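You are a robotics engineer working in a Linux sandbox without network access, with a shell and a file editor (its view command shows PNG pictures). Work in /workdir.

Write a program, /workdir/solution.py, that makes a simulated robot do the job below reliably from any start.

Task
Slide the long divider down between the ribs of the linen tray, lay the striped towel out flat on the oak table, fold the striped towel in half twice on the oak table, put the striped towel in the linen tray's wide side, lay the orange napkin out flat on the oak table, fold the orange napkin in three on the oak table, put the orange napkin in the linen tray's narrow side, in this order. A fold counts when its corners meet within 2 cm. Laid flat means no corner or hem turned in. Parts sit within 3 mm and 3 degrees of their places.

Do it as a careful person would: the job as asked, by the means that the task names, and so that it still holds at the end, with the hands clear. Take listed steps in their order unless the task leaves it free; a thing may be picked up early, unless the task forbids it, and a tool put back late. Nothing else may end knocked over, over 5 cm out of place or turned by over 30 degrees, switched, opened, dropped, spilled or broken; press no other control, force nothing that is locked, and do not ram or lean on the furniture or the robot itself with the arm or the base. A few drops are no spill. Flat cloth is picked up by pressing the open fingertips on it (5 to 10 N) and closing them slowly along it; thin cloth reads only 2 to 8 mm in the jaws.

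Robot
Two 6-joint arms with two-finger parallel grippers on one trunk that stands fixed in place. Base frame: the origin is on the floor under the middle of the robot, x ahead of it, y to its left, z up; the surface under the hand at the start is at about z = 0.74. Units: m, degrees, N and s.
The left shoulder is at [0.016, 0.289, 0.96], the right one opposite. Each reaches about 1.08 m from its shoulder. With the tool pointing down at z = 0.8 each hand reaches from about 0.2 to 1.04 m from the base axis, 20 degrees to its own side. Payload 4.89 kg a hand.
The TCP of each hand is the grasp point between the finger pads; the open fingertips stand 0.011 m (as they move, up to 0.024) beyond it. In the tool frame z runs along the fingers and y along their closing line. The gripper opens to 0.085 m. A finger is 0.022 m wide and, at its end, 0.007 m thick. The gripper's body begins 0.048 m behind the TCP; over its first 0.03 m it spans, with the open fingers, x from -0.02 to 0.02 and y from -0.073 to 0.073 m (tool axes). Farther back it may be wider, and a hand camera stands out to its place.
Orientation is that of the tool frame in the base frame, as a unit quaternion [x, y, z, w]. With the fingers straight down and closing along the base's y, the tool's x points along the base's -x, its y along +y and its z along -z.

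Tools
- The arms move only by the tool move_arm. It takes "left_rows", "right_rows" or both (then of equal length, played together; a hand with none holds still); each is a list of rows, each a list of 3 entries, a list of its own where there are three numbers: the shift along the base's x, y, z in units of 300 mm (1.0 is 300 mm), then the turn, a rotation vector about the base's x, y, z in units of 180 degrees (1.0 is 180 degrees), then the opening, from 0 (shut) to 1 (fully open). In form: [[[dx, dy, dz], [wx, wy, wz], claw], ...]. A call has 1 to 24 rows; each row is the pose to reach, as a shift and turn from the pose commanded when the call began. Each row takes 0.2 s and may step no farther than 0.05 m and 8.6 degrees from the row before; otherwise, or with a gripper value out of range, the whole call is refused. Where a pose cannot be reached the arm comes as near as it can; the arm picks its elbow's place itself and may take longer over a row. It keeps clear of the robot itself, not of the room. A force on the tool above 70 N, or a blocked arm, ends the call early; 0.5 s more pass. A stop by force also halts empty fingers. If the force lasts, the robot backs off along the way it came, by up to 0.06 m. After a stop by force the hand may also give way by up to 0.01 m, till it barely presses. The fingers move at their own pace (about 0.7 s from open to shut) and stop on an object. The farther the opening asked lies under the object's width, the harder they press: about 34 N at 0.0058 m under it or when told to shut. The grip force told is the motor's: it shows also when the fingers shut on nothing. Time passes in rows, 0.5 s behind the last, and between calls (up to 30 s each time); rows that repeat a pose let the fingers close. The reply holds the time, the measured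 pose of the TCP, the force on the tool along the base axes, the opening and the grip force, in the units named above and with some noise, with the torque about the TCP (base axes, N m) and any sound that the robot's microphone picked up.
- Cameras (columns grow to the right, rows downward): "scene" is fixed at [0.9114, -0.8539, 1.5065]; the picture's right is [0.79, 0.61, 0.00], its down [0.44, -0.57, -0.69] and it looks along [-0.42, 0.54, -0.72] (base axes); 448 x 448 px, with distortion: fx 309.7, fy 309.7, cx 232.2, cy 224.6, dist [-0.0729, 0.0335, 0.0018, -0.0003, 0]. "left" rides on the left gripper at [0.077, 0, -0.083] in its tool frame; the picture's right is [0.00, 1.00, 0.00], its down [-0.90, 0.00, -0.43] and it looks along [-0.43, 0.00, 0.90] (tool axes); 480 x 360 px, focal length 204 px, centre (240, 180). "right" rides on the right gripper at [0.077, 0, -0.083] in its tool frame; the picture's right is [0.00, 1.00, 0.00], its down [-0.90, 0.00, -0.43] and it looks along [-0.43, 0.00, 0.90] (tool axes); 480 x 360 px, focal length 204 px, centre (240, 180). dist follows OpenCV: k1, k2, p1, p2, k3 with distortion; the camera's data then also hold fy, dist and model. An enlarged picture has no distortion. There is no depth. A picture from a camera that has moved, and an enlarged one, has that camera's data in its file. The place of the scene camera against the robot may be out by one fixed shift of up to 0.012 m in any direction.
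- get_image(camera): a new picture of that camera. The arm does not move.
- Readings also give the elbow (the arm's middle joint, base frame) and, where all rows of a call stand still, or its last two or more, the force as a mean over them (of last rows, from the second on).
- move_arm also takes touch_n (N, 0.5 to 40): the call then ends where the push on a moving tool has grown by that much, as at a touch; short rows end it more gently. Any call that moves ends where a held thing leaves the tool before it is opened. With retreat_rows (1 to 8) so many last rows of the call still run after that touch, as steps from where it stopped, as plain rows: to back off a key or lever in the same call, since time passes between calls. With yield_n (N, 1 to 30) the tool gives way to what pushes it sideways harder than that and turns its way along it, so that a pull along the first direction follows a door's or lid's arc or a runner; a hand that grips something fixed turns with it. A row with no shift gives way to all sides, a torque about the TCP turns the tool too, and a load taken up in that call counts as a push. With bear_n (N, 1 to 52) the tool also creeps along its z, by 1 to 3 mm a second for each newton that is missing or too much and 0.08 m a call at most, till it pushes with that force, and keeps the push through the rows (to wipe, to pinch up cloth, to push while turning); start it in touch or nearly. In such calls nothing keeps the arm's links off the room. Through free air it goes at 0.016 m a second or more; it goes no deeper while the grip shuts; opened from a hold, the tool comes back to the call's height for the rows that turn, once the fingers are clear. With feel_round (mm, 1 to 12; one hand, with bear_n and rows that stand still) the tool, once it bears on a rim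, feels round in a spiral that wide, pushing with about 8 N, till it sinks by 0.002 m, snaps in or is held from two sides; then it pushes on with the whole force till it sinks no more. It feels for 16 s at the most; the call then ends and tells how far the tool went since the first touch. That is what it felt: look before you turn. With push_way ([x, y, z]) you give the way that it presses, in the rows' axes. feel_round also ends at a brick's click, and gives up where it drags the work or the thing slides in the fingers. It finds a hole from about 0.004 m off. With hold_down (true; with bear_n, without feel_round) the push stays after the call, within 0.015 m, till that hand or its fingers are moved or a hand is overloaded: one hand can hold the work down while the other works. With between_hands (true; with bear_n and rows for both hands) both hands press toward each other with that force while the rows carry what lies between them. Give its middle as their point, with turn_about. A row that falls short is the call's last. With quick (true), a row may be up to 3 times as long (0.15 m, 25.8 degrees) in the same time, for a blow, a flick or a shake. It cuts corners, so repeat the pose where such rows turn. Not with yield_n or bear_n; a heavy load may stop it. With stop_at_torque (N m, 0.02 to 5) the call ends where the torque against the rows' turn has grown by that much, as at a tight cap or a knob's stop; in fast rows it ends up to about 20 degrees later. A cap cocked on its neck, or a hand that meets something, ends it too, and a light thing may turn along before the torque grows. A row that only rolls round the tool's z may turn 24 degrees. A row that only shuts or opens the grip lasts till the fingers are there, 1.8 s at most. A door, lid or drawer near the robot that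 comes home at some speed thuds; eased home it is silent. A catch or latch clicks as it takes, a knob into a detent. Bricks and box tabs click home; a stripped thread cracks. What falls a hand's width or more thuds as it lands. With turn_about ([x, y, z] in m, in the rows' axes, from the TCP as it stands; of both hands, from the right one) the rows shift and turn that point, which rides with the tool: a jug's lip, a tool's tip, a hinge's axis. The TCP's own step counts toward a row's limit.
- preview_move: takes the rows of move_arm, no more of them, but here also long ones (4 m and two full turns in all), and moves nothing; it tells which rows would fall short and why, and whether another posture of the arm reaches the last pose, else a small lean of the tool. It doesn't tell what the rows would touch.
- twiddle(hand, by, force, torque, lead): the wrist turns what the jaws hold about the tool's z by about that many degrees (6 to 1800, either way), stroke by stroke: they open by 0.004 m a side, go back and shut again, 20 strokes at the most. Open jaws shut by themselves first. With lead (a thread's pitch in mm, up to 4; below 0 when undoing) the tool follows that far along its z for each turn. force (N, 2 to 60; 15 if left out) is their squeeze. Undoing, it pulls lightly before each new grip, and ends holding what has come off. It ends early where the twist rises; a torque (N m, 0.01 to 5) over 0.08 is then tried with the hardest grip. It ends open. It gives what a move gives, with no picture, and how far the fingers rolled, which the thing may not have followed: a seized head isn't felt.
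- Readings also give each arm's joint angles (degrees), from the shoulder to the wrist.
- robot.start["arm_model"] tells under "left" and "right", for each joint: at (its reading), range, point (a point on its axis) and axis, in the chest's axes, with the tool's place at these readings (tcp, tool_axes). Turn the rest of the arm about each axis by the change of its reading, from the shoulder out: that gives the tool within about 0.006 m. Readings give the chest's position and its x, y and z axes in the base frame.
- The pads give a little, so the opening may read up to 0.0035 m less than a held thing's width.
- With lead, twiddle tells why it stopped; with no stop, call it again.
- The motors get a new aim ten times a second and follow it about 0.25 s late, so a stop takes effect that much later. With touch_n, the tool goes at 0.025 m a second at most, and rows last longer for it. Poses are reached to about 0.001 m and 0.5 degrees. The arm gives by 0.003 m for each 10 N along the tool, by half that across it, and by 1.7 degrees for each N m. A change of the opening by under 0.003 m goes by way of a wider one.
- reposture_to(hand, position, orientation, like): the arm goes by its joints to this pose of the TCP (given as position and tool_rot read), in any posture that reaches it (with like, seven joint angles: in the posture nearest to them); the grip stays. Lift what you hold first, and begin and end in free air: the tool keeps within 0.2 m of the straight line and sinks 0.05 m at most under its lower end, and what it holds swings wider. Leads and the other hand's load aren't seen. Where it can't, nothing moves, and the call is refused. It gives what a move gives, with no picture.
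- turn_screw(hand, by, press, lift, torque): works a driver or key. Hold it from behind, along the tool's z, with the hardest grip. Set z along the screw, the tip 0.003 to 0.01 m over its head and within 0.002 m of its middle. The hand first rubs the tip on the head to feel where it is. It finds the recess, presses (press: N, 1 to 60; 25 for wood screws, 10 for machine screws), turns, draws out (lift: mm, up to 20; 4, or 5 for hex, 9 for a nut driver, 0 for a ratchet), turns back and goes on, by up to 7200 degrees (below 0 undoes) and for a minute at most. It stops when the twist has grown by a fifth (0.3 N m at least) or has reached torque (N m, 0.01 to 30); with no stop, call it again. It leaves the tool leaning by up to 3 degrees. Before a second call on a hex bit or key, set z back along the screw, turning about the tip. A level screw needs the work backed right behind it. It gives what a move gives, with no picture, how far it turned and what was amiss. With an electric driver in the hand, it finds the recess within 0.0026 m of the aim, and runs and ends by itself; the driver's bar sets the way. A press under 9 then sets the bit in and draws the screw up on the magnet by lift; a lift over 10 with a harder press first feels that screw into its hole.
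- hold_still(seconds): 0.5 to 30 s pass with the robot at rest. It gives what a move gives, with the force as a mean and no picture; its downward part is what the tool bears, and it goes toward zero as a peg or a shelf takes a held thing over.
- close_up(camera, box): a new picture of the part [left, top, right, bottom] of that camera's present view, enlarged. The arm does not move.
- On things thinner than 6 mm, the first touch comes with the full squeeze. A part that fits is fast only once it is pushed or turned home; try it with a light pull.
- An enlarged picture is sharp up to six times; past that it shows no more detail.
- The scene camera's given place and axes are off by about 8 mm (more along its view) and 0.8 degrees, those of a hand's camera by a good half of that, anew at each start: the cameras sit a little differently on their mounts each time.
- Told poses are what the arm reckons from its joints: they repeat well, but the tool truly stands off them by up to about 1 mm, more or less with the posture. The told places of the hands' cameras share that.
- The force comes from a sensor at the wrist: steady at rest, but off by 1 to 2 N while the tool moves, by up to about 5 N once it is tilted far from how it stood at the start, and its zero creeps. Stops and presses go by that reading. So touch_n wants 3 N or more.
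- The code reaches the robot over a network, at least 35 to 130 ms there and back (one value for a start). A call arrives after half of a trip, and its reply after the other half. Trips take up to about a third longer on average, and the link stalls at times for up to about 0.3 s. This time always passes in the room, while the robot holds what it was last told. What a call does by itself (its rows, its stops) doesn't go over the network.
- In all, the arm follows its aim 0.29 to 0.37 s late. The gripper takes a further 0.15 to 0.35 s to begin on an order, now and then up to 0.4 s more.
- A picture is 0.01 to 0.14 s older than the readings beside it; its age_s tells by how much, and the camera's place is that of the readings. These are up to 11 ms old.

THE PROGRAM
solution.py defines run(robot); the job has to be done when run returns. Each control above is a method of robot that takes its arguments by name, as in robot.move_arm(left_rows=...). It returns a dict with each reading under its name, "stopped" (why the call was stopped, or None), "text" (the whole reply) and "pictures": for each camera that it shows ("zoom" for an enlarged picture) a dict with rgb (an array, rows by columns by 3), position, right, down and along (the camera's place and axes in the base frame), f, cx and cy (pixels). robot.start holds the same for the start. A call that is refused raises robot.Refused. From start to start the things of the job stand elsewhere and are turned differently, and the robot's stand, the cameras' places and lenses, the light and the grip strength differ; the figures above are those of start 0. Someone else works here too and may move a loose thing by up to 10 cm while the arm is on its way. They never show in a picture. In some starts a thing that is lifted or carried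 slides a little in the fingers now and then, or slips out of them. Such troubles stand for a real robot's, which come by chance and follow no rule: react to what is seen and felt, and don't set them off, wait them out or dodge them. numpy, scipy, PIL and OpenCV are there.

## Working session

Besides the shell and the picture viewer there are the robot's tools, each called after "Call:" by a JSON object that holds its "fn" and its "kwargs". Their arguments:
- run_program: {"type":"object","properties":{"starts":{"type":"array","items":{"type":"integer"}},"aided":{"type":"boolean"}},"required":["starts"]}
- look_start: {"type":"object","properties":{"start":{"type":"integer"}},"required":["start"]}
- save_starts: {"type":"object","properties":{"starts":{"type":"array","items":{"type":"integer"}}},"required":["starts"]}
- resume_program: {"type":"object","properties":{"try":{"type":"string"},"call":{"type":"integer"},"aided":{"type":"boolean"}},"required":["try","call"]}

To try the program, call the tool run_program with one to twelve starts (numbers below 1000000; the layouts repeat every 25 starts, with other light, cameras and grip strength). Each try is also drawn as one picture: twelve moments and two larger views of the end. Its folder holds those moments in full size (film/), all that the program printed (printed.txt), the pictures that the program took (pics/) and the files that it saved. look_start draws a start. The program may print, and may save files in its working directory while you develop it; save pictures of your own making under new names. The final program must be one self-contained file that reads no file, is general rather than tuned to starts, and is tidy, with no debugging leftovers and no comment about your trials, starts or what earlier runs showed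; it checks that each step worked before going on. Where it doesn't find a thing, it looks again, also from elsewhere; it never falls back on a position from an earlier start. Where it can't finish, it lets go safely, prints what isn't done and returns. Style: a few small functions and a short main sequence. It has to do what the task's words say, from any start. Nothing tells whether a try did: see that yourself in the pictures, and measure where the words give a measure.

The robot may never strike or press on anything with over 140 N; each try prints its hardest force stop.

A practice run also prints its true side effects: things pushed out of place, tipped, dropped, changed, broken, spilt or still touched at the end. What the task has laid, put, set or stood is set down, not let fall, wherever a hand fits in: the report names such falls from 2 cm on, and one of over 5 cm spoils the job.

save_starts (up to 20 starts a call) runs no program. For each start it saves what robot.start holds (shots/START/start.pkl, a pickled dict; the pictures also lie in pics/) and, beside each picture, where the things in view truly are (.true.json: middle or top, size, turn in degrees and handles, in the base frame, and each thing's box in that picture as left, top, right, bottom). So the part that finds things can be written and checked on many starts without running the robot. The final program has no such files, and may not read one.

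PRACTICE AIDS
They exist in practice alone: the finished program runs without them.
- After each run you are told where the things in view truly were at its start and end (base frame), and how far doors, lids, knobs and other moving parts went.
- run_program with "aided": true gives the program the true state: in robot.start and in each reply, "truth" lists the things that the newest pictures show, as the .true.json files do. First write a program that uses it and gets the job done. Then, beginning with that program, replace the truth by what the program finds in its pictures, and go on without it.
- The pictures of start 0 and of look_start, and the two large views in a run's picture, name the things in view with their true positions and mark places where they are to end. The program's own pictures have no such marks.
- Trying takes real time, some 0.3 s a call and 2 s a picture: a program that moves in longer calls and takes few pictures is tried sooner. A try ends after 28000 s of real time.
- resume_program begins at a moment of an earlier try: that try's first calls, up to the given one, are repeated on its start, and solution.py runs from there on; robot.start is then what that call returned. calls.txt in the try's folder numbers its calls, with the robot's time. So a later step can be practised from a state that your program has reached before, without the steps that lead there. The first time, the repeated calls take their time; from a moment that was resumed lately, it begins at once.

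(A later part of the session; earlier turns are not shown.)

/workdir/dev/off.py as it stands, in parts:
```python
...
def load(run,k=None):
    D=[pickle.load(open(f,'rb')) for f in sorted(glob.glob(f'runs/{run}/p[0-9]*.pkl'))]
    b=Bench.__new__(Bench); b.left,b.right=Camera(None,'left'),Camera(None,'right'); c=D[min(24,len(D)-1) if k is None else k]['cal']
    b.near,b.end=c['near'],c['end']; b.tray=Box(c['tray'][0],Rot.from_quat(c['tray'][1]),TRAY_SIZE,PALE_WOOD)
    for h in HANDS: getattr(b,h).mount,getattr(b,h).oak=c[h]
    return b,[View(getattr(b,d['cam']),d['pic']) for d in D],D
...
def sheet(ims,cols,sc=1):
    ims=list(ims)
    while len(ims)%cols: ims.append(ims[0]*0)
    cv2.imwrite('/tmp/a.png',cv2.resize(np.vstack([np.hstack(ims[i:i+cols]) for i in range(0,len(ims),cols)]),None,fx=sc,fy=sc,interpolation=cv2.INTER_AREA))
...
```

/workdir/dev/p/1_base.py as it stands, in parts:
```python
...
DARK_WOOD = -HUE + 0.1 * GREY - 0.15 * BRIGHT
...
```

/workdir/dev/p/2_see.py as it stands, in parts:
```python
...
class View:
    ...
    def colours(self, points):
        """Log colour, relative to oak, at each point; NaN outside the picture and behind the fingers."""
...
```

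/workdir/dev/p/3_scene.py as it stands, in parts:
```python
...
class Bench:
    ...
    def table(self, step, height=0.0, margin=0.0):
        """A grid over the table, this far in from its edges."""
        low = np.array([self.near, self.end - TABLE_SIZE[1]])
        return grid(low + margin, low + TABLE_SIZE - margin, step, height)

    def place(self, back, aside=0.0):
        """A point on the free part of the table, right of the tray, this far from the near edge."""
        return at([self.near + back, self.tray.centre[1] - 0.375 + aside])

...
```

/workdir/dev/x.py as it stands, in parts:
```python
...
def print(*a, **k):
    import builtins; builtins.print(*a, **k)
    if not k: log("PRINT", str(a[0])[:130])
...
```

View /tmp/a.png

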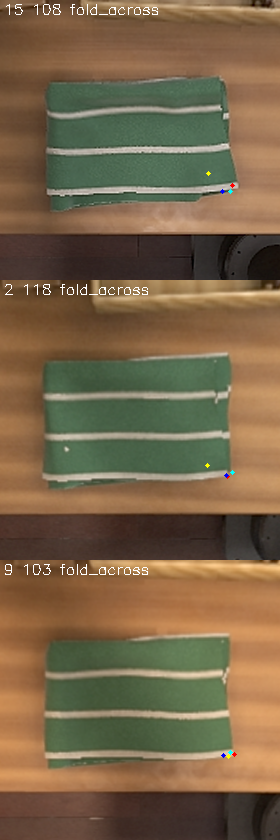

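```bash
cd /workdir; for s in 2 9 15; do echo == $s; grep -vE "fit |carry" runs/051_start$s/log.txt | sed -n '/DONE insert/,$p' | cut -c1-190; done
```

```text
== 2
 311 DONE insert_divider 
 316 see 102 push_back o [607,40] sides [263,133,263,159] own [92,261,129,261] open 0.52 top 19 err [1,3,4,1]
 331 see 103 push_back o [640,35] sides [264,129,260,158] own [88,261,134,259] open 0.52 top 18 err [4,1,5,8]
 331 DONE push_back 
 337 see 105 fetch s [590,-229] sides [284,192,292,230] own [171,285,203,286] open 0.48 top 28 err [1,4,6,4]
 354 see 106 fetch s [296,-3] sides [264,203,304,224] own [140,282,178,261] open 0.46 top 24 err [4,9,9,3]
 354 DONE fetch 
 373 see 107 pull_in s [175,2] sides [394,287,362,306] own [290,281,339,287] open 0.83 top 20 err [2,14,14,4]
 389 see 108 pull_out s [275,-1] sides [400,294,404,286] own [366,293,369,286] open 0.89 top 11 err [3,1,1,1]
 418 see 109 pull_in s [148,-1] sides [332,296,326,292] own [346,281,331,292] open 0.77 top 23 err [13,5,1,2]
 436 see 110 pull_out s [249,1] sides [448,294,450,290] own [447,293,449,293] open 1.0 top 5 err [2,1,0,4]
 436 DONE flatten 1.0
 452 see 111 turn_across s [256,-120] sides [447,295,453,296] own [447,295,446,295] open 1.0 top 3 err [1,3,5,1]
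 452 DONE turn_across 
 454 see 112 fold_lengthwise s [256,-120] sides [445,299,451,297] own [447,295,446,295] open 1.0 top 3 err [1,2,5,3]
 466 pinch [2.3,2.3]
 484 see 115 fold_lengthwise s [202,-103] sides [451,152,454,148] own [448,7,449,8] open 0.53 top 20 err [6,5,1,3]
 484 DONE fold_lengthwise E[[-2,-7],[2,-8]]
 500 see 116 bring_over_edge s [109,555] sides [448,146,454,146] own [448,8,449,8] open 0.54 top 20 err [6,3,1,0]
 512 see 117 bring_over_edge s [106,607] sides [450,150,454,146] own [449,8,449,8] open 0.53 top 20 err [9,5,0,1]
 523 bite 2.7 over [23,23] [13,23]
 538 see 118 fold_across s [105,493] sides [228,156,221,146] own [8,28,31,8] open 0.28 top 25 err [11,4,0,1]
 538 DONE fold_across E[[1,-1],[-22,14],[7,2]]max31
 553 see 119 turn_round s [144,-20] sides [226,157,219,152] own [7,28,31,7] open 0.27 top 24 err [10,5,4,2]
 556   ! left hand out of reach, : row 7 (row 7: the arm would meet the other arm; short by 0.011 m and 1.0 degrees)
 557   ! left hand out of reach, : row 1 (row 1: the arm would meet the other arm; short by 0.043 m and 3.0 degrees)
 570   ! left hand out of reach, : row 1 (row 1: the arm would meet the other arm; short by 0.037 m and 0.0 degrees)
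 575 see 120 turn_round s [144,-20] sides [226,157,221,152] own [7,28,31,7] open 0.27 top 24 err [10,5,4,2]
 575 DONE turn_round 
 578   ! left hand out of reach, : row 8 (row 8: the arm would meet the other arm; short by 0.018 m and 2.0 degrees)
 579   ! left hand out of reach, : row 1 (row 1: the arm would meet the other arm; short by 0.043 m and 4.0 degrees)
 603 see 122 bring_over_edge s [138,-23] sides [226,156,212,156] own [7,28,31,7] open 0.27 top 24 err [12,17,8,2]
 623 see 123 bring_over_edge s [108,674] sides [227,157,224,147] own [8,27,32,7] open 0.27 top 25 err [4,4,3,10]
 639 see 124 bring_over_edge s [100,723] sides [230,156,228,144] own [9,28,32,7] open 0.28 top 26 err [7,3,5,12]
 648 bite 4.6 over [31,25] [14,24]
 672 see 125 stow s [445,447] sides [240,138,246,156] own [14,7,25,21] open 0.27 top 31 err [8,8,9,5]
 672 DONE stow E[[-7,9],[-9,11],[15,15]]max25 x[-90,145]y[-77,70]top31
 680 see 127 fetch o [638,33] sides [266,129,260,160] own [89,259,134,260] open 0.53 top 18 err [2,5,3,8]
 700 see 128 fetch o [227,-5] sides [263,124,272,152] own [77,257,117,261] open 0.52 top 23 err [3,3,5,5]
 700 DONE fetch 
 716 see 129 pull_out o [310,1] sides [272,232,264,242] own [202,264,208,267] open 0.87 top 11 err [1,1,3,4]
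 750 see 130 pull_in o [97,-5] sides [274,220,268,226] own [228,254,238,274] open 0.86 top 6 err [8,8,0,1]
 767 see 131 pull_out o [286,4] sides [272,262,278,272] own [270,263,280,271] open 1.0 top 4 err [0,2,1,2]
 767 DONE flatten 1.0
 770 see 132 fold_in_three o [287,5] sides [270,262,279,272] own [270,263,280,271] open 1.0 top 4 err [3,4,1,2]
 781   ! stopped in row 6 (left hand): the held thing left the tool CP
 782 pinch [1.9,1.9]
 785 hem [11,1] [4,1]
 785 hem [5,3] [4,4]
 796 see 137 fold_in_three o [365,-5] sides [280,86,276,90] own [75,269,80,274] open 0.36 top 17 err [3,3,1,6]
 796 DONE fold_in_three H[74,78]lat[4,9]out[83,88,270,274]
 798   ! left hand out of reach, : row 7 (row 7: the arm would meet the other arm; short by 0.004 m and 0.0 degrees)
 800   ! left hand out of reach, : row 1 (row 1: the arm would meet the other arm; short by 0.039 m and 4.0 degrees)
 826 see 139 bring_over_edge o [366,-4] sides [274,86,278,94] own [75,269,80,274] open 0.36 top 17 err [5,3,6,4]
 829   ! left hand out of reach, : row 9 (row 9: the arm would meet the other arm; short by 0.009 m and 1.0 degrees)
 830   ! left hand out of reach, : row 1 (row 1: the arm would meet the other arm; short by 0.028 m and 2.0 degrees)
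 857 see 141 bring_over_edge o [368,-5] sides [268,90,280,94] own [75,269,80,274] open 0.36 top 17 err [8,7,3,6]
 860   ! left hand out of reach, : row 9 (row 9: the arm would meet the other arm; short by 0.016 m and 2.0 degrees)
 861   ! left hand out of reach, : row 1 (row 1: the arm would meet the other arm; short by 0.029 m and 2.0 degrees)
 887 see 143 bring_over_edge o [367,-1] sides [276,78,284,96] own [75,269,80,274] open 0.36 top 17 err [14,3,6,6]
 891   ! left hand out of reach, : row 10 (row 10: the arm would meet the other arm; short by 0.043 m and 5.0 degrees)
 893   ! left hand out of reach, : row 1 (row 1: the arm would meet the other arm; short by 0.039 m and 2.0 degrees)
 918 see 145 bring_over_edge o [368,-6] sides [278,84,284,88] own [75,269,80,274] open 0.36 top 17 err [10,5,2,6]
 921   ! left hand out of reach, : row 9 (row 9: the arm would meet the other arm; short by 0.008 m and 1.0 degrees)
 923   ! left hand out of reach, : row 1 (row 1: the arm would meet the other arm; short by 0.027 m and 2.0 degrees)
 948 see 147 bring_over_edge o [367,-4] sides [278,84,282,90] own [75,269,80,274] open 0.36 top 17 err [9,3,1,5]
 948 RAISE take_by_end Failed("the orange napkin does not come to the table's edge")
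 948 RAISE attempt Failed("the orange napkin does not come to the table's edge")
 948 PRINT Stopped: the orange napkin does not come to the table's edge. Not done: putting the napkin in the narrow side.
== 9
 168 DONE insert_divider 
 173 see 87 push_back o [538,66] sides [256,124,266,134] own [99,257,125,263] open 0.46 top 33 err [2,3,3,3]
 188 see 88 push_back o [632,33] sides [242,147,261,135] own [87,250,149,256] open 0.47 top 22 err [4,1,3,5]
 188 DONE push_back 
 194 see 90 fetch s [598,-234] sides [286,196,300,226] own [168,286,202,287] open 0.49 top 23 err [1,3,12,1]
 209 see 91 fetch s [291,-3] sides [272,208,302,212] own [144,282,166,271] open 0.47 top 21 err [5,9,10,3]
 209 DONE fetch 
 228 see 92 pull_in s [143,1] sides [318,286,298,304] own [230,279,265,285] open 0.69 top 20 err [5,12,14,3]
 243 see 93 pull_out s [272,2] sides [402,292,404,292] own [368,290,366,290] open 0.91 top 10 err [1,3,1,1]
 271 see 94 pull_in s [145,-3] sides [332,296,320,292] own [340,285,324,291] open 0.76 top 21 err [3,3,1,1]
 287 see 95 pull_out s [250,-2] sides [452,290,446,292] own [448,292,450,291] open 1.0 top 4 err [4,5,4,5]
 287 DONE flatten 1.0
 304 see 96 turn_across s [254,-119] sides [447,294,445,297] own [446,294,447,296] open 1.0 top 4 err [2,1,3,1]
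 304 DONE turn_across 
 306 see 97 fold_lengthwise s [254,-118] sides [445,294,445,301] own [446,294,447,296] open 1.0 top 4 err [2,1,3,4]
 320 pinch [2.4,1.9]
 338 see 100 fold_lengthwise s [202,-105] sides [450,147,455,150] own [445,7,448,10] open 0.53 top 20 err [6,4,3,4]
 338 DONE fold_lengthwise E[[-2,-7],[3,-10]]
 357 see 101 bring_over_edge s [105,561] sides [444,146,454,148] own [447,7,449,9] open 0.53 top 19 err [5,4,2,3]
 373 see 102 bring_over_edge s [104,615] sides [448,146,454,144] own [445,10,449,9] open 0.53 top 19 err [8,6,1,2]
 383 bite 2.4 over [27,23] [18,27]
 399 see 103 fold_across s [103,499] sides [222,156,227,144] own [14,8,6,10] open 0.26 top 31 err [13,7,3,2]
 399 DONE fold_across E[[13,0],[6,-1],[9,3]]max13
 418 see 104 turn_round s [144,-22] sides [219,157,227,154] own [14,8,6,9] open 0.27 top 31 err [12,7,3,4]
 420   ! left hand out of reach, : row 7 (row 7: the arm would meet the other arm; short by 0.015 m and 1.0 degrees)
 422   ! left hand out of reach, : row 1 (row 1: the arm would meet the other arm; short by 0.044 m and 3.0 degrees)
 435   ! left hand out of reach, : row 1 (row 1: the arm would meet the other arm; short by 0.021 m and 0.0 degrees)
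 441 see 105 turn_round s [144,-21] sides [221,155,227,154] own [14,8,6,9] open 0.27 top 31 err [14,7,3,4]
 441 DONE turn_round 
 443   ! left hand out of reach, : row 8 (row 8: the arm would meet the other arm; short by 0.005 m and 1.0 degrees)
 444   ! left hand out of reach, : row 1 (row 1: the arm would meet the other arm; short by 0.044 m and 4.0 degrees)
 468 see 107 bring_over_edge s [139,-25] sides [220,158,229,155] own [14,8,6,9] open 0.27 top 31 err [12,17,5,3]
 486 see 108 bring_over_edge s [105,677] sides [219,156,226,145] own [14,9,6,9] open 0.27 top 32 err [6,2,5,9]
 497 see 109 bring_over_edge s [100,732] sides [224,154,230,144] own [14,8,6,10] open 0.27 top 31 err [15,9,4,2]
 507 bite 4.1 over [33,27] [9,20]
 532 see 110 stow s [452,453] sides [230,158,226,160] own [18,4,15,8] open 0.27 top 28 err [2,9,7,7]
 532 DONE stow E[[6,-16],[4,-13],[8,1]]max17 x[-85,135]y[-72,90]top28
 540 see 112 fetch o [631,28] sides [242,147,269,116] own [70,250,149,265] open 0.46 top 22 err [4,2,1,5]
 558 see 113 fetch o [163,-10] sides [250,130,252,132] own [83,247,131,248] open 0.45 top 20 err [5,5,2,3]
 558 DONE fetch 
 575 see 114 pull_out o [254,0] sides [270,250,255,272] own [232,255,276,269] open 0.95 top 18 err [4,1,3,5]
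 606 see 115 pull_in o [106,7] sides [275,234,272,260] own [241,260,273,275] open 0.94 top 6 err [2,8,14,1]
 622 see 116 pull_out o [240,8] sides [270,262,279,274] own [269,262,279,275] open 1.0 top 5 err [1,1,1,2]
 622 DONE flatten 1.0
 625 see 117 fold_in_three o [240,8] sides [268,262,279,274] own [269,262,279,275] open 1.0 top 5 err [3,1,1,2]
 637 pinch [1.7,1.9]
 640 hem [9,-14] [4,-11]
 640 hem [1,-2] [2,2]
 652 see 122 fold_in_three o [315,-3] sides [280,88,284,90] own [85,265,87,274] open 0.37 top 25 err [6,5,3,4]
 652 DONE fold_in_three H[85,85]lat[0,9]out[85,91,273,274]
 655   ! left hand out of reach, : row 8 (row 8: the arm would meet the other arm; short by 0.029 m and 3.0 degrees)
 656   ! left hand out of reach, : row 1 (row 1: the arm would meet the other arm; short by 0.036 m and 3.0 degrees)
 676 see 123 bring_over_edge o [222,521] sides [518,8,518,10] own [85,265,87,274] open 0.37 top 25 err [647,155,148,644]
 696 see 125 bring_over_edge o [314,-4] sides [276,92,282,94] own [85,265,87,274] open 0.37 top 25 err [5,8,3,4]
 700   ! left hand out of reach, : row 9 (row 9: the arm would meet the other arm; short by 0.028 m and 3.0 degrees)
 701   ! left hand out of reach, : row 1 (row 1: the arm would meet the other arm; short by 0.037 m and 3.0 degrees)
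 720 see 126 bring_over_edge o [238,522] sides [552,72,548,11] own [85,265,87,274] open 0.37 top 25 err [665,146,137,655]
 743 see 129 bring_over_edge o [315,-3] sides [278,90,282,92] own [85,265,87,274] open 0.37 top 25 err [6,5,3,4]
 747   ! left hand out of reach, : row 9 (row 9: the arm would meet the other arm; short by 0.022 m and 2.0 degrees)
 748   ! left hand out of reach, : row 1 (row 1: the arm would meet the other arm; short by 0.034 m and 2.0 degrees)
 768 see 130 bring_over_edge o [223,529] sides [556,13,560,8] own [85,265,87,274] open 0.37 top 25 err [677,145,138,670]
 768 RAISE take_by_end Failed("the orange napkin does not come to the table's edge")
 768 RAISE attempt Failed("the orange napkin does not come to the table's edge")
 768 PRINT Stopped: the orange napkin does not come to the table's edge. Not done: putting the napkin in the narrow side.
== 15
 162 DONE insert_divider 
 167 see 92 push_back o [542,8] sides [259,160,265,142] own [93,262,128,263] open 0.52 top 20 err [2,4,4,2]
 182 see 93 push_back o [639,31] sides [267,140,270,162] own [108,263,132,263] open 0.54 top 22 err [3,4,6,2]
 182 DONE push_back 
 189 see 95 fetch s [558,-250] sides [290,194,296,222] own [170,283,202,286] open 0.49 top 27 err [4,15,7,2]
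 205 see 96 fetch s [291,0] sides [274,204,300,214] own [140,281,164,272] open 0.46 top 21 err [3,9,10,0]
 205 DONE fetch 
 226 see 97 pull_in s [142,3] sides [322,286,300,298] own [231,276,263,287] open 0.7 top 21 err [2,13,13,2]
 243 see 98 pull_out s [284,4] sides [403,294,408,272] own [368,291,369,270] open 0.9 top 20 err [2,3,4,3]
 273 see 99 pull_in s [143,-5] sides [320,296,332,292] own [344,283,331,293] open 0.76 top 22 err [2,5,8,5]
 290 see 100 pull_out s [252,-1] sides [442,294,448,286] own [446,291,448,283] open 0.99 top 13 err [2,2,4,3]
 290 DONE flatten 0.99
 308 see 101 turn_across s [253,-119] sides [437,295,450,299] own [438,294,447,296] open 1.0 top 6 err [1,4,5,3]
 308 DONE turn_across 
 311 see 102 fold_lengthwise s [254,-121] sides [439,295,454,298] own [438,294,447,296] open 1.0 top 6 err [1,4,6,4]
 326 pinch [2.0,2.0]
 344 see 105 fold_lengthwise s [198,-109] sides [443,145,450,143] own [444,11,446,10] open 0.52 top 23 err [14,13,4,10]
 344 DONE fold_lengthwise E[[-7,-8],[-1,-10]]
 364 see 106 bring_over_edge s [106,554] sides [442,146,452,140] own [447,11,449,10] open 0.51 top 23 err [12,15,4,10]
 377 see 107 bring_over_edge s [105,606] sides [440,146,452,140] own [445,14,449,10] open 0.52 top 23 err [16,6,4,10]
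 387 bite 2.4 over [23,23] [6,20]
 403 see 108 fold_across s [105,489] sides [214,160,230,137] own [30,40,35,10] open 0.26 top 31 err [10,8,11,10]
 403 DONE fold_across E[[13,7],[-15,23],[10,-1]]max35
 419 see 109 turn_round s [144,-22] sides [213,160,228,139] own [29,40,35,10] open 0.26 top 30 err [11,8,9,9]
 421   ! left hand out of reach, : row 7 (row 7: the arm would meet the other arm; short by 0.008 m and 1.0 degrees)
 423   ! left hand out of reach, : row 1 (row 1: the arm would meet the other arm; short by 0.042 m and 3.0 degrees)
 436   ! left hand out of reach, : row 1 (row 1: the arm would meet the other arm; short by 0.039 m and 0.0 degrees)
 442 see 110 turn_round s [144,-23] sides [213,160,230,139] own [29,40,35,10] open 0.26 top 30 err [11,8,11,9]
 442 DONE turn_round 
 444   ! left hand out of reach, : row 8 (row 8: the arm would meet the other arm; short by 0.011 m and 1.0 degrees)
 445   ! left hand out of reach, : row 1 (row 1: the arm would meet the other arm; short by 0.034 m and 3.0 degrees)
 470 see 112 bring_over_edge s [134,-23] sides [213,158,227,142] own [29,40,35,10] open 0.26 top 30 err [2,16,13,1]
 490 see 113 bring_over_edge s [109,668] sides [214,156,224,138] own [29,38,35,10] open 0.26 top 31 err [5,2,5,12]
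 500 see 114 bring_over_edge s [99,722] sides [218,158,224,136] own [29,39,35,10] open 0.26 top 30 err [10,8,2,3]
 510 bite 4.4 over [29,25] [-3,21]
 535 see 115 stow s [461,449] sides [222,155,226,160] own [15,6,11,10] open 0.28 top 42 err [14,6,3,5]
 535 DONE stow E[[4,-14],[5,-10],[10,0]]max15 x[-78,142]y[-72,86]top42
 543 see 117 fetch o [639,32] sides [267,138,270,162] own [108,262,132,263] open 0.54 top 22 err [3,5,6,2]
 561 see 118 fetch o [166,-7] sides [264,130,276,143] own [96,262,108,262] open 0.51 top 23 err [2,3,10,0]
 561 DONE fetch 
 575 see 119 pull_out o [260,2] sides [270,238,266,244] own [203,266,209,268] open 0.88 top 8 err [3,3,2,3]
 604 see 120 pull_in o [98,-4] sides [272,222,268,224] own [232,257,236,274] open 0.87 top 5 err [9,6,3,3]
 620 see 121 pull_out o [235,4] sides [276,264,280,272] own [271,265,278,273] open 1.0 top 4 err [2,4,2,4]
 620 DONE flatten 1.0
 623 see 122 fold_in_three o [235,4] sides [276,264,280,272] own [271,265,278,273] open 1.0 top 4 err [2,4,2,4]
 640 pinch [2.0,2.0]
 643 hem [5,-2] [4,-2]
 643 hem [1,0] [1,2]
 655 see 127 fold_in_three o [309,-6] sides [274,88,282,94] own [84,269,90,273] open 0.37 top 19 err [6,7,4,4]
 655 DONE fold_in_three H[84,88]lat[1,7]out[84,94,272,273]
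 658   ! left hand out of reach, : row 8 (row 8: the arm would meet the other arm; short by 0.044 m and 5.0 degrees)
 659   ! left hand out of reach, : row 1 (row 1: the arm would meet the other arm; short by 0.04 m and 4.0 degrees)
 685 see 129 bring_over_edge o [309,-8] sides [274,92,280,94] own [84,269,90,273] open 0.37 top 19 err [4,4,8,4]
 688   ! left hand out of reach, : row 9 (row 9: the arm would meet the other arm; short by 0.039 m and 4.0 degrees)
 689   ! left hand out of reach, : row 1 (row 1: the arm would meet the other arm; short by 0.039 m and 3.0 degrees)
 715 see 131 bring_over_edge o [308,-7] sides [278,88,280,94] own [84,269,90,273] open 0.37 top 19 err [4,8,4,4]
 719   ! left hand out of reach, : row 9 (row 9: the arm would meet the other arm; short by 0.036 m and 4.0 degrees)
 720   ! left hand out of reach, : row 1 (row 1: the arm would meet the other arm; short by 0.039 m and 3.0 degrees)
 747 see 133 bring_over_edge o [309,-8] sides [274,92,280,94] own [84,269,90,273] open 0.37 top 19 err [4,4,8,4]
 750   ! left hand out of reach, : row 9 (row 9: the arm would meet the other arm; short by 0.039 m and 4.0 degrees)
 752   ! left hand out of reach, : row 1 (row 1: the arm would meet the other arm; short by 0.04 m and 3.0 degrees)
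 778 see 135 bring_over_edge o [309,-8] sides [274,92,280,94] own [84,269,90,273] open 0.37 top 19 err [4,4,8,4]
 781   ! left hand out of reach, : row 9 (row 9: the arm would meet the other arm; short by 0.037 m and 4.0 degrees)
 782   ! left hand out of reach, : row 1 (row 1: the arm would meet the other arm; short by 0.039 m and 3.0 degrees)
 808 see 137 bring_over_edge o [308,-7] sides [278,88,280,94] own [84,269,90,273] open 0.37 top 19 err [4,8,4,4]
 808 RAISE take_by_end Failed("the orange napkin does not come to the table's edge")
 808 RAISE attempt Failed("the orange napkin does not come to the table's edge")
 808 PRINT Stopped: the orange napkin does not come to the table's edge. Not done: putting the napkin in the narrow side.
```

```bash
cd /workdir; for s in 9 13 15 22; do echo == $s; sed -n '/PRINT drop/,/DONE insert/p' runs/051_start$s/log.txt | head -24 | cut -c1-120; done
```

```text
== 9
  65 PRINT drop at 0.46
  65 PRINT Trying again: test drop.
  81 fit D 40 4 4 [-128.4,149.7,4.0][-0.54,-6.83,2.18] 0.62
  81 fit D 40 4 4 [-142.2,139.5,-8.3][-78.71,-6.86,2.15] 0.45
  81 fit D 40 4 4 [-108.3,153.8,0.2][39.17,-6.8,2.19] 0.47
  97 fit D 46 4 4 [1.7,267.1,21.6][-40.44,-7.14,9.52] 0.31
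  97 fit D 46 4 4 [18.0,219.9,-25.0][-52.64,4.1,-1.75] 0.38
  97 fit D 46 4 4 [-10.9,622.4,376.5][132.06,-1.46,4.18] 0.17
 112 fit D 52 4 4 [-21.4,153.5,16.7][-0.45,-6.76,2.32] 0.67
 112 fit D 52 4 4 [-0.5,152.3,16.4][-39.07,-2.37,0.64] 0.52
 112 fit D 52 4 4 [-7.7,163.9,7.5][78.09,-6.78,2.3] 0.70
 124 carry [-21.7,154.1,59.7][-0.0,0.11,2.18] 7.9
 126 fit T 57 4 2 [711.1,381.2] -2.29 0.29
 128 fit T 58 1 12 [709.0,350.9] -0.83 0.90
 128 fit T 60 2 1 [714.0,348.9] 0.39 0.68
 134 carry [-0.2,0.3,54.9][-0.23,-0.11,0.06] 7.9
 134 fit D 62 1 8 [27.9,0.4,57.7][-0.23,-0.3,0.06] 0.96
 134 fit D 64 2 4 [28.9,0.4,57.6][-0.23,-0.63,0.07] 0.88
 143 carry [0.3,0.2,27.5][-0.11,0.06,0.06] 7.9
 143 fit D 65 1 8 [-0.9,0.2,28.0][-0.11,-1.53,0.07] 0.91
 143 fit D 67 2 4 [-1.3,0.2,28.2][-0.11,-2.11,0.07] 0.91
 144 carry [0.6,0.2,60.0][-0.11,-2.11,0.07] 7.9
 146 fit T 72 4 2 [714.0,348.9] 0.39 0.00
 149 fit T 73 1 12 [714.6,381.7] -1.19 0.76
== 13
  65 PRINT drop at 0.66
  65 PRINT Trying again: test drop.
  82 fit D 40 4 4 [-0.9,104.3,0.1][-0.13,-0.14,1.99] 0.94
  82 fit D 40 4 4 [2.0,106.1,3.4][-84.35,6.01,-3.58] 0.48
  82 fit D 40 4 4 [-0.3,106.4,0.6][5.13,-0.16,2.0] 0.52
  94 carry [-1.1,104.6,59.6][-0.12,-0.11,2.22] 8.1
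  96 fit T 45 4 2 [688.8,195.1] -0.27 0.48
  98 fit T 46 1 12 [689.4,110.3] 0.74 0.95
  98 fit T 48 2 1 [692.9,108.2] 1.73 0.72
 104 carry [-0.2,0.2,54.6][-0.23,-0.11,0.22] 8.1
 104 fit D 50 1 8 [1.0,0.2,56.6][-0.23,0.27,0.22] 0.96
 104 fit D 52 2 4 [0.7,0.2,56.4][-0.23,0.18,0.22] 0.95
 113 carry [0.2,0.1,27.2][-0.23,0.07,0.22] 8.1
 113 fit D 53 1 8 [-0.2,0.1,27.7][-0.23,-1.78,0.22] 0.93
 113 fit D 55 2 4 [-0.4,0.1,27.4][-0.23,-1.84,0.22] 0.95
 119 fit D 56 1 8 [1.1,0.0,1.7][0.0,-0.19,-0.0] 0.96
 119 fit D 58 2 4 [0.1,-0.0,1.4][0.0,-0.03,-0.0] 0.95
 119 DONE insert_divider 
== 15
  67 PRINT drop at 0.62
  67 PRINT Trying again: test drop.
  84 fit D 40 4 4 [0.0,122.7,0.3][0.06,0.04,4.97] 0.96
  84 fit D 40 4 4 [0.1,135.1,16.4][-79.7,0.03,5.01] 0.66
  84 fit D 40 4 4 [0.0,125.1,-4.9][29.74,0.04,5.01] 0.64
  97 carry [0.7,122.8,59.6][0.0,0.11,4.88] 8.0
  98 fit T 45 4 2 [713.8,288.3] -2.59 0.34
 101 fit T 46 1 12 [710.3,220.1] -2.39 0.69
 101 fit T 48 2 1 [719.8,218.5] 2.00 0.61
 107 carry [0.4,0.1,54.6][-0.23,-0.11,-0.17] 8.0
 107 fit D 50 1 8 [0.7,0.1,54.9][-0.23,0.04,-0.17] 0.96
 107 fit D 52 2 4 [-0.2,0.1,54.9][-0.23,-0.01,-0.17] 0.89
 116 carry [1.0,0.1,29.2][-0.25,-0.93,-0.17] 8.0
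 116 fit D 53 1 8 [1.2,0.1,29.1][-0.25,-3.12,-0.16] 0.94
 116 fit D 55 2 4 [2.9,0.1,29.2][-0.25,-3.28,-0.16] 0.91
 117 carry [0.6,0.3,59.8][-0.24,-3.17,-0.16] 8.0
 119 fit T 60 4 2 [719.8,218.5] 2.00 0.05
 122 fit T 61 1 12 [713.8,289.0] -2.97 0.84
 122 fit T 65 4 1 [714.3,287.7] -2.90 0.80
 127 carry [-0.4,0.6,55.3][0.07,-0.08,0.03] 8.0
 127 fit D 67 1 8 [-1.7,0.6,55.5][0.07,-0.15,0.03] 0.94
 127 fit D 69 2 4 [-2.5,0.6,55.4][0.07,-0.27,0.03] 0.88
 136 carry [1.1,-0.4,28.9][-0.26,-0.96,-0.19] 8.0
 136 fit D 70 1 8 [2.0,-0.4,29.5][-0.26,-1.27,-0.19] 0.94
== 22
  65 PRINT drop at 0.89
  65 PRINT Trying again: test drop.
  82 fit D 40 4 4 [16.4,230.5,9.9][-27.79,0.17,0.1] 0.38
  82 fit D 40 4 4 [-40.6,232.7,1.2][-20.87,0.01,0.03] 0.38
  82 fit D 40 4 4 [-11.2,240.6,-18.4][66.57,0.02,0.03] 0.42
  97 fit D 46 4 4 [23.6,124.7,-105.4][-50.51,-19.71,23.22] 0.35
  97 fit D 46 4 4 [-230.8,307.9,71.1][-48.12,12.42,-13.27] 0.33
  97 fit D 46 4 4 [-1.5,254.4,17.2][127.74,12.03,-12.86] 0.64
 105   ! stopped in row 2 (left hand): the force on the tool changed by as much as was asked; the commanded pose now lie
 108 PRINT Trying again: the divider is not gripped.
 124 fit D 52 4 4 [39.1,229.8,10.6][-26.65,-1.03,-0.48] 0.39
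 124 fit D 52 4 4 [-89.6,231.7,9.1][-32.54,-0.09,0.06] 0.40
 124 fit D 52 4 4 [-6.1,239.1,-20.1][60.03,-0.01,0.02] 0.44
 140 fit D 58 4 4 [84.5,235.0,-0.3][-51.86,12.01,-12.93] 0.53
 140 fit D 58 4 4 [112.5,229.5,-5.5][-44.53,11.76,-12.8] 0.56
 140 fit D 58 4 4 [42.2,251.8,-11.2][68.28,-0.61,-15.99] 0.41
 155 fit D 64 4 4 [-70.5,36.1,12.5][0.97,-7.28,-2.83] 0.62
 155 fit D 64 4 4 [-67.8,88.6,97.3][-56.43,-6.97,-3.03] 0.66
 155 fit D 64 4 4 [-74.0,-100.3,-199.1][57.12,-6.94,-3.03] 0.76
 168 carry [-71.2,35.2,60.2][-0.11,-0.12,-2.86] 8.0
 169 fit T 69 4 2 [606.6,288.3] 0.79 0.59
 172 fit T 70 1 12 [605.4,289.2] 1.09 0.76
 172 fit T 74 4 1 [606.0,288.4] 0.96 0.62
 177 carry [-0.1,-0.6,54.2][0.0,-0.0,-0.16] 8.0
```

View /workdir/runs/051_start9/film.png

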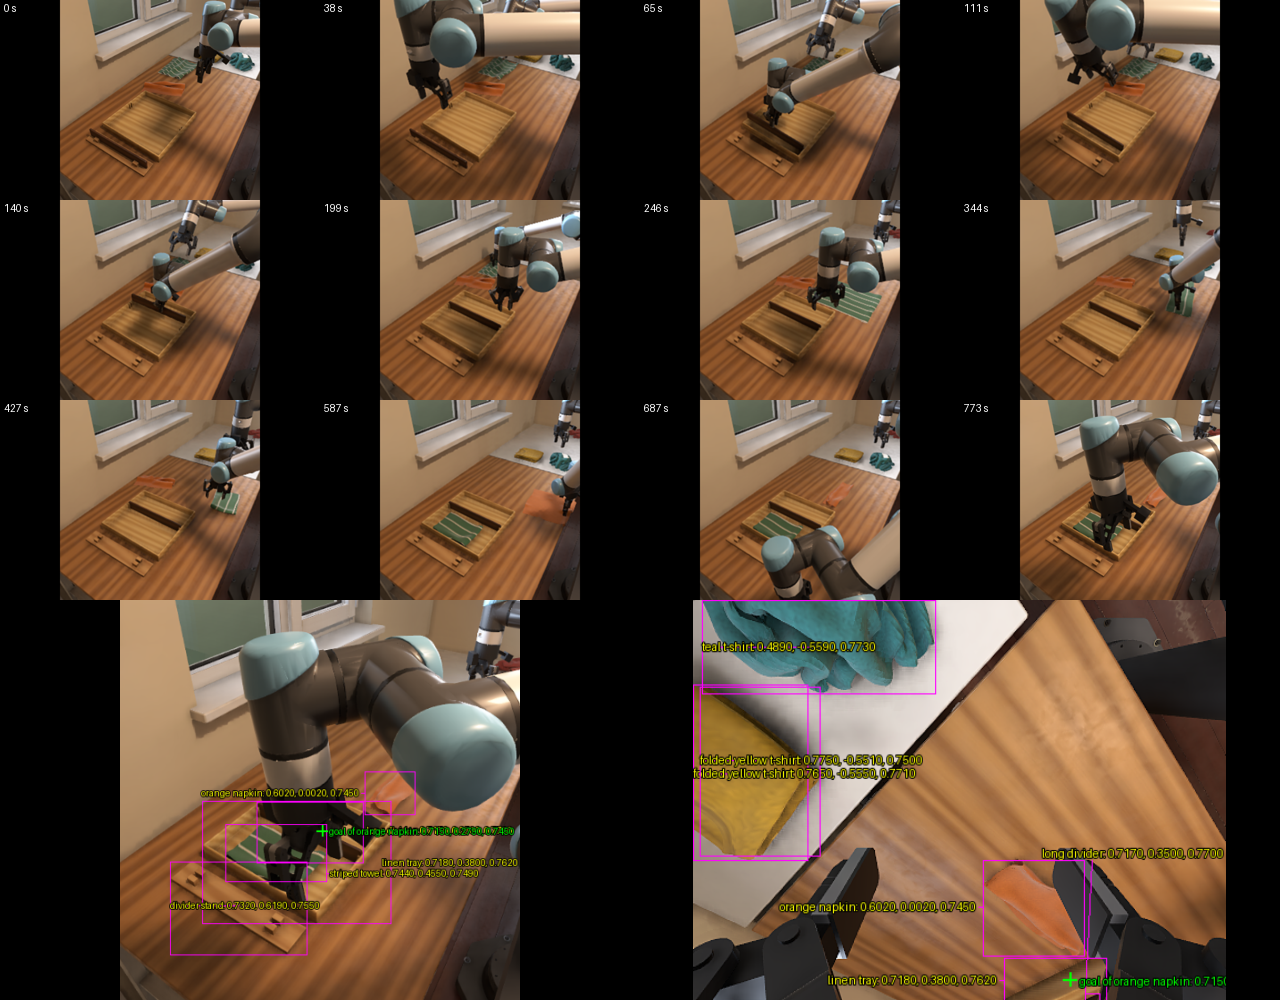

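```bash
cd /workdir; for s in 19 4; do echo == $s; sed -n '/PRINT drop/,/DONE insert/p' runs/051_start$s/log.txt | head -42 | cut -c1-100; done
```

```text
== 19
  64 PRINT drop at 0.80
  64 PRINT Trying again: test drop.
  80 fit D 40 4 4 [1.5,111.2,-4.3][6.57,0.08,5.8] 0.66
  80 fit D 40 4 4 [-0.2,96.2,-20.1][-91.16,0.06,5.79] 0.96
  80 fit D 40 4 4 [-0.2,96.2,-20.1][88.84,0.06,5.79] 0.96
  96 carry [-147.2,439.8,-4.6][-89.79,0.14,-10.28] 50.4
  97   ! stopped in row 1 (left hand): the force on the tool changed by as much as was asked; the co
  97 carry [-147.2,439.6,-21.8][-90.01,0.11,-10.28] 50.4
 107   ! stopped in row 2 (left hand): the force on the tool changed by as much as was asked; the co
 114 carry [-146.2,439.7,59.3][-0.27,0.31,-10.39] 8.0
 116 fit T 45 4 2 [595.7,285.0] -4.54 0.25
 118 fit T 46 1 12 [595.4,284.9] -4.94 0.89
 118 fit T 50 4 1 [595.9,284.2] -5.15 0.90
 126 carry [-0.2,-0.7,54.6][-0.23,0.1,-0.24] 8.0
 126 fit D 52 1 8 [-2.6,-0.7,51.2][-0.23,4.43,-0.26] 0.96
 126 fit D 54 2 4 [-1.8,-0.7,51.1][-0.23,4.35,-0.26] 0.93
 134 carry [0.9,-0.2,29.1][-0.04,0.23,-0.25] 8.0
 134 fit D 55 1 8 [-1.4,-0.2,22.5][-0.04,7.2,-0.25] 0.93
 134 fit D 57 2 4 [-1.4,-0.2,22.1][-0.04,7.1,-0.25] 0.91
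 136 carry [-0.5,-0.7,59.3][-0.39,7.32,-0.31] 8.0
 137 fit T 62 4 2 [595.9,284.2] -5.15 0.02
 140 fit T 63 1 12 [596.7,227.9] -9.87 0.78
 140 fit T 66 3 1 [597.1,227.2] -9.95 0.76
 144 carry [0.1,-0.1,54.6][-0.16,0.04,-0.1] 8.0
 144 fit D 68 1 8 [-0.5,-0.1,54.3][-0.16,-0.05,-0.1] 0.91
 144 fit D 70 2 4 [0.1,-0.1,53.9][-0.16,0.02,-0.1] 0.91
 153 carry [-0.3,-0.6,27.5][-0.17,0.14,-0.09] 8.0
 153 fit D 71 1 8 [-0.1,-0.6,28.7][-0.17,-0.53,-0.09] 0.91
 153 fit D 73 2 4 [-0.3,-0.6,28.5][-0.17,-0.55,-0.09] 0.91
 155   ! stopped in row 1 (left hand): the force on the tool changed by as much as was asked; the co
 159 fit D 74 1 8 [-5.5,0.0,1.5][-0.0,0.2,-0.0] 0.91
 159 fit D 76 2 4 [-2.6,0.0,1.0][-0.0,0.14,-0.0] 0.85
 159 DONE insert_divider 
== 4
  63 PRINT drop at 0.40
  63 PRINT Trying again: test drop.
  79 fit D 40 4 4 [28.4,180.2,8.3][-9.42,-2.47,11.27] 0.42
  79 fit D 40 4 4 [29.2,180.4,10.5][-65.54,-7.25,15.21] 0.91
  79 fit D 40 4 4 [29.2,180.4,10.5][114.49,-7.27,15.22] 0.89
  95 carry [-121.1,443.3,-5.3][-89.92,0.24,-14.23] 50.0
  96   ! stopped in row 1 (left hand): the force on the tool changed by as much as was asked; the co
  96 carry [-120.9,443.4,-21.3][-89.9,0.13,-14.23] 50.0
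 106   ! stopped in row 2 (left hand): the force on the tool changed by as much as was asked; the co
 113 carry [-120.4,444.2,60.2][-0.14,0.21,-14.11] 8.0
 115 fit T 45 4 2 [746.3,237.9] -0.70 0.89
 120 carry [-0.7,-0.6,55.3][-0.45,0.24,-0.21] 8.0
 120 fit D 46 1 8 [-1.3,-0.7,52.6][-0.45,0.72,-0.22] 0.94
 120 fit D 48 2 4 [-2.4,-0.6,52.5][-0.45,0.6,-0.22] 0.86
 129 carry [0.3,-1.2,29.5][-0.21,-0.2,-0.44] 8.0
 129 fit D 49 1 8 [2.3,-1.2,30.1][-0.21,-0.64,-0.44] 0.96
 129 fit D 51 2 4 [1.0,-1.2,30.0][-0.21,-0.89,-0.44] 0.86
 131   ! stopped in row 1 (left hand): the force on the tool changed by as much as was asked; the co
 134 fit D 52 1 8 [3.9,0.0,16.0][0.0,-5.37,-0.0] 0.96
 134 fit D 54 2 4 [3.6,0.0,16.3][0.0,-5.63,0.0] 0.93
 134 PRINT Trying again: the divider is not seated.
 150 fit D 60 4 4 [-60.2,231.8,11.5][-36.18,-0.02,0.06] 0.29
 150 fit D 60 4 4 [19.7,231.6,11.8][-35.18,-0.31,-0.13] 0.34
 150 fit D 60 4 4 [11.4,237.5,-23.8][48.83,-0.03,0.03] 0.41
 165 fit D 66 4 4 [-80.4,227.4,-18.4][-26.35,0.24,10.39] 0.23
 165 fit D 66 4 4 [-109.8,216.4,-17.9][-45.54,-8.85,9.73] 0.45
 165 fit D 66 4 4 [-34.5,226.2,-19.0][96.21,0.21,10.48] 0.24
 180 fit D 72 4 4 [-84.4,108.0,126.7][-17.13,-6.62,-8.6] 0.08
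 180 fit D 72 4 4 [-62.9,93.2,139.8][-57.58,-4.66,-1.47] 0.47
 180 fit D 72 4 4 [12.3,-138.9,-163.0][55.32,-4.05,-1.94] 0.90
 196 fit D 78 4 4 [-1.1,231.7,4.2][-40.58,0.11,0.09] 0.36
 196 fit D 78 4 4 [16.4,231.7,5.5][-42.66,0.15,0.09] 0.57
 196 fit D 78 4 4 [17.3,236.6,-29.0][53.62,0.12,0.07] 0.38
 210 PRINT Trying again: the divider is not gripped.
 226 fit D 84 4 4 [-31.8,230.6,11.8][-30.39,-0.31,-0.05] 0.35
 226 fit D 84 4 4 [-91.5,230.7,13.7][-36.34,-0.0,0.08] 0.51
 226 fit D 84 4 4 [11.2,240.4,-19.3][62.76,0.03,0.1] 0.43
 242 fit D 90 4 4 [-83.2,220.1,-15.5][-50.48,-9.49,9.86] 0.41
 242 fit D 90 4 4 [-74.3,222.7,-12.9][-45.38,-9.71,9.81] 0.42
 242 fit D 90 4 4 [-82.0,221.3,-14.0][134.66,-9.44,9.88] 0.51
 257 fit D 96 4 4 [-264.1,235.5,295.9][-34.65,-4.29,-3.94] 0.25
 257 fit D 96 4 4 [-60.5,118.3,173.8][-53.78,-4.87,-1.35] 0.49
```

```bash
cd /workdir; cat > /tmp/t.py <<'E'
exec(open('dev/off.py').read())
ims=[]
for run,ks in (('051_start22',(58,40,37)),('051_start4',(66,60,57)),('051_start9',(46,40,37))):
    b,V,D=load(run,30)
    P=b.table(0.005,0.03,0.02)
    print([ (k,round(V[k].place[1]-b.tray.centre[1],2)) for k,d in enumerate(D) if d['who'][-1]=='look' and 'find_divider' in d['who']][:10])
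    for k in ks:
        m=np.nan_to_num(np.clip(V[k].colours(P)@DARK_WOOD,0,0.6))/0.6*255
        ims.append(cv2.resize(m[::-1,::-1].astype(np.uint8),None,fx=1.7,fy=1.7))
sheet(ims,3)
E
python3 /tmp/t.py
```

```text
[(28, np.float64(-0.02)), (31, np.float64(0.45)), (34, np.float64(-0.02)), (37, np.float64(0.45)), (40, np.float64(0.18)), (43, np.float64(0.65)), (46, np.float64(-0.02)), (49, np.float64(0.45)), (52, np.float64(0.18)), (55, np.float64(0.65))]
[(28, np.float64(-0.02)), (31, np.float64(0.45)), (34, np.float64(-0.02)), (37, np.float64(0.45)), (54, np.float64(-0.02)), (57, np.float64(0.45)), (60, np.float64(0.18)), (63, np.float64(0.65)), (66, np.float64(-0.2)), (69, np.float64(0.27))]
[(28, np.float64(-0.02)), (31, np.float64(0.45)), (34, np.float64(-0.02)), (37, np.float64(0.45)), (40, np.float64(0.18)), (43, np.float64(0.65)), (46, np.float64(-0.2)), (49, np.float64(0.27))]
```

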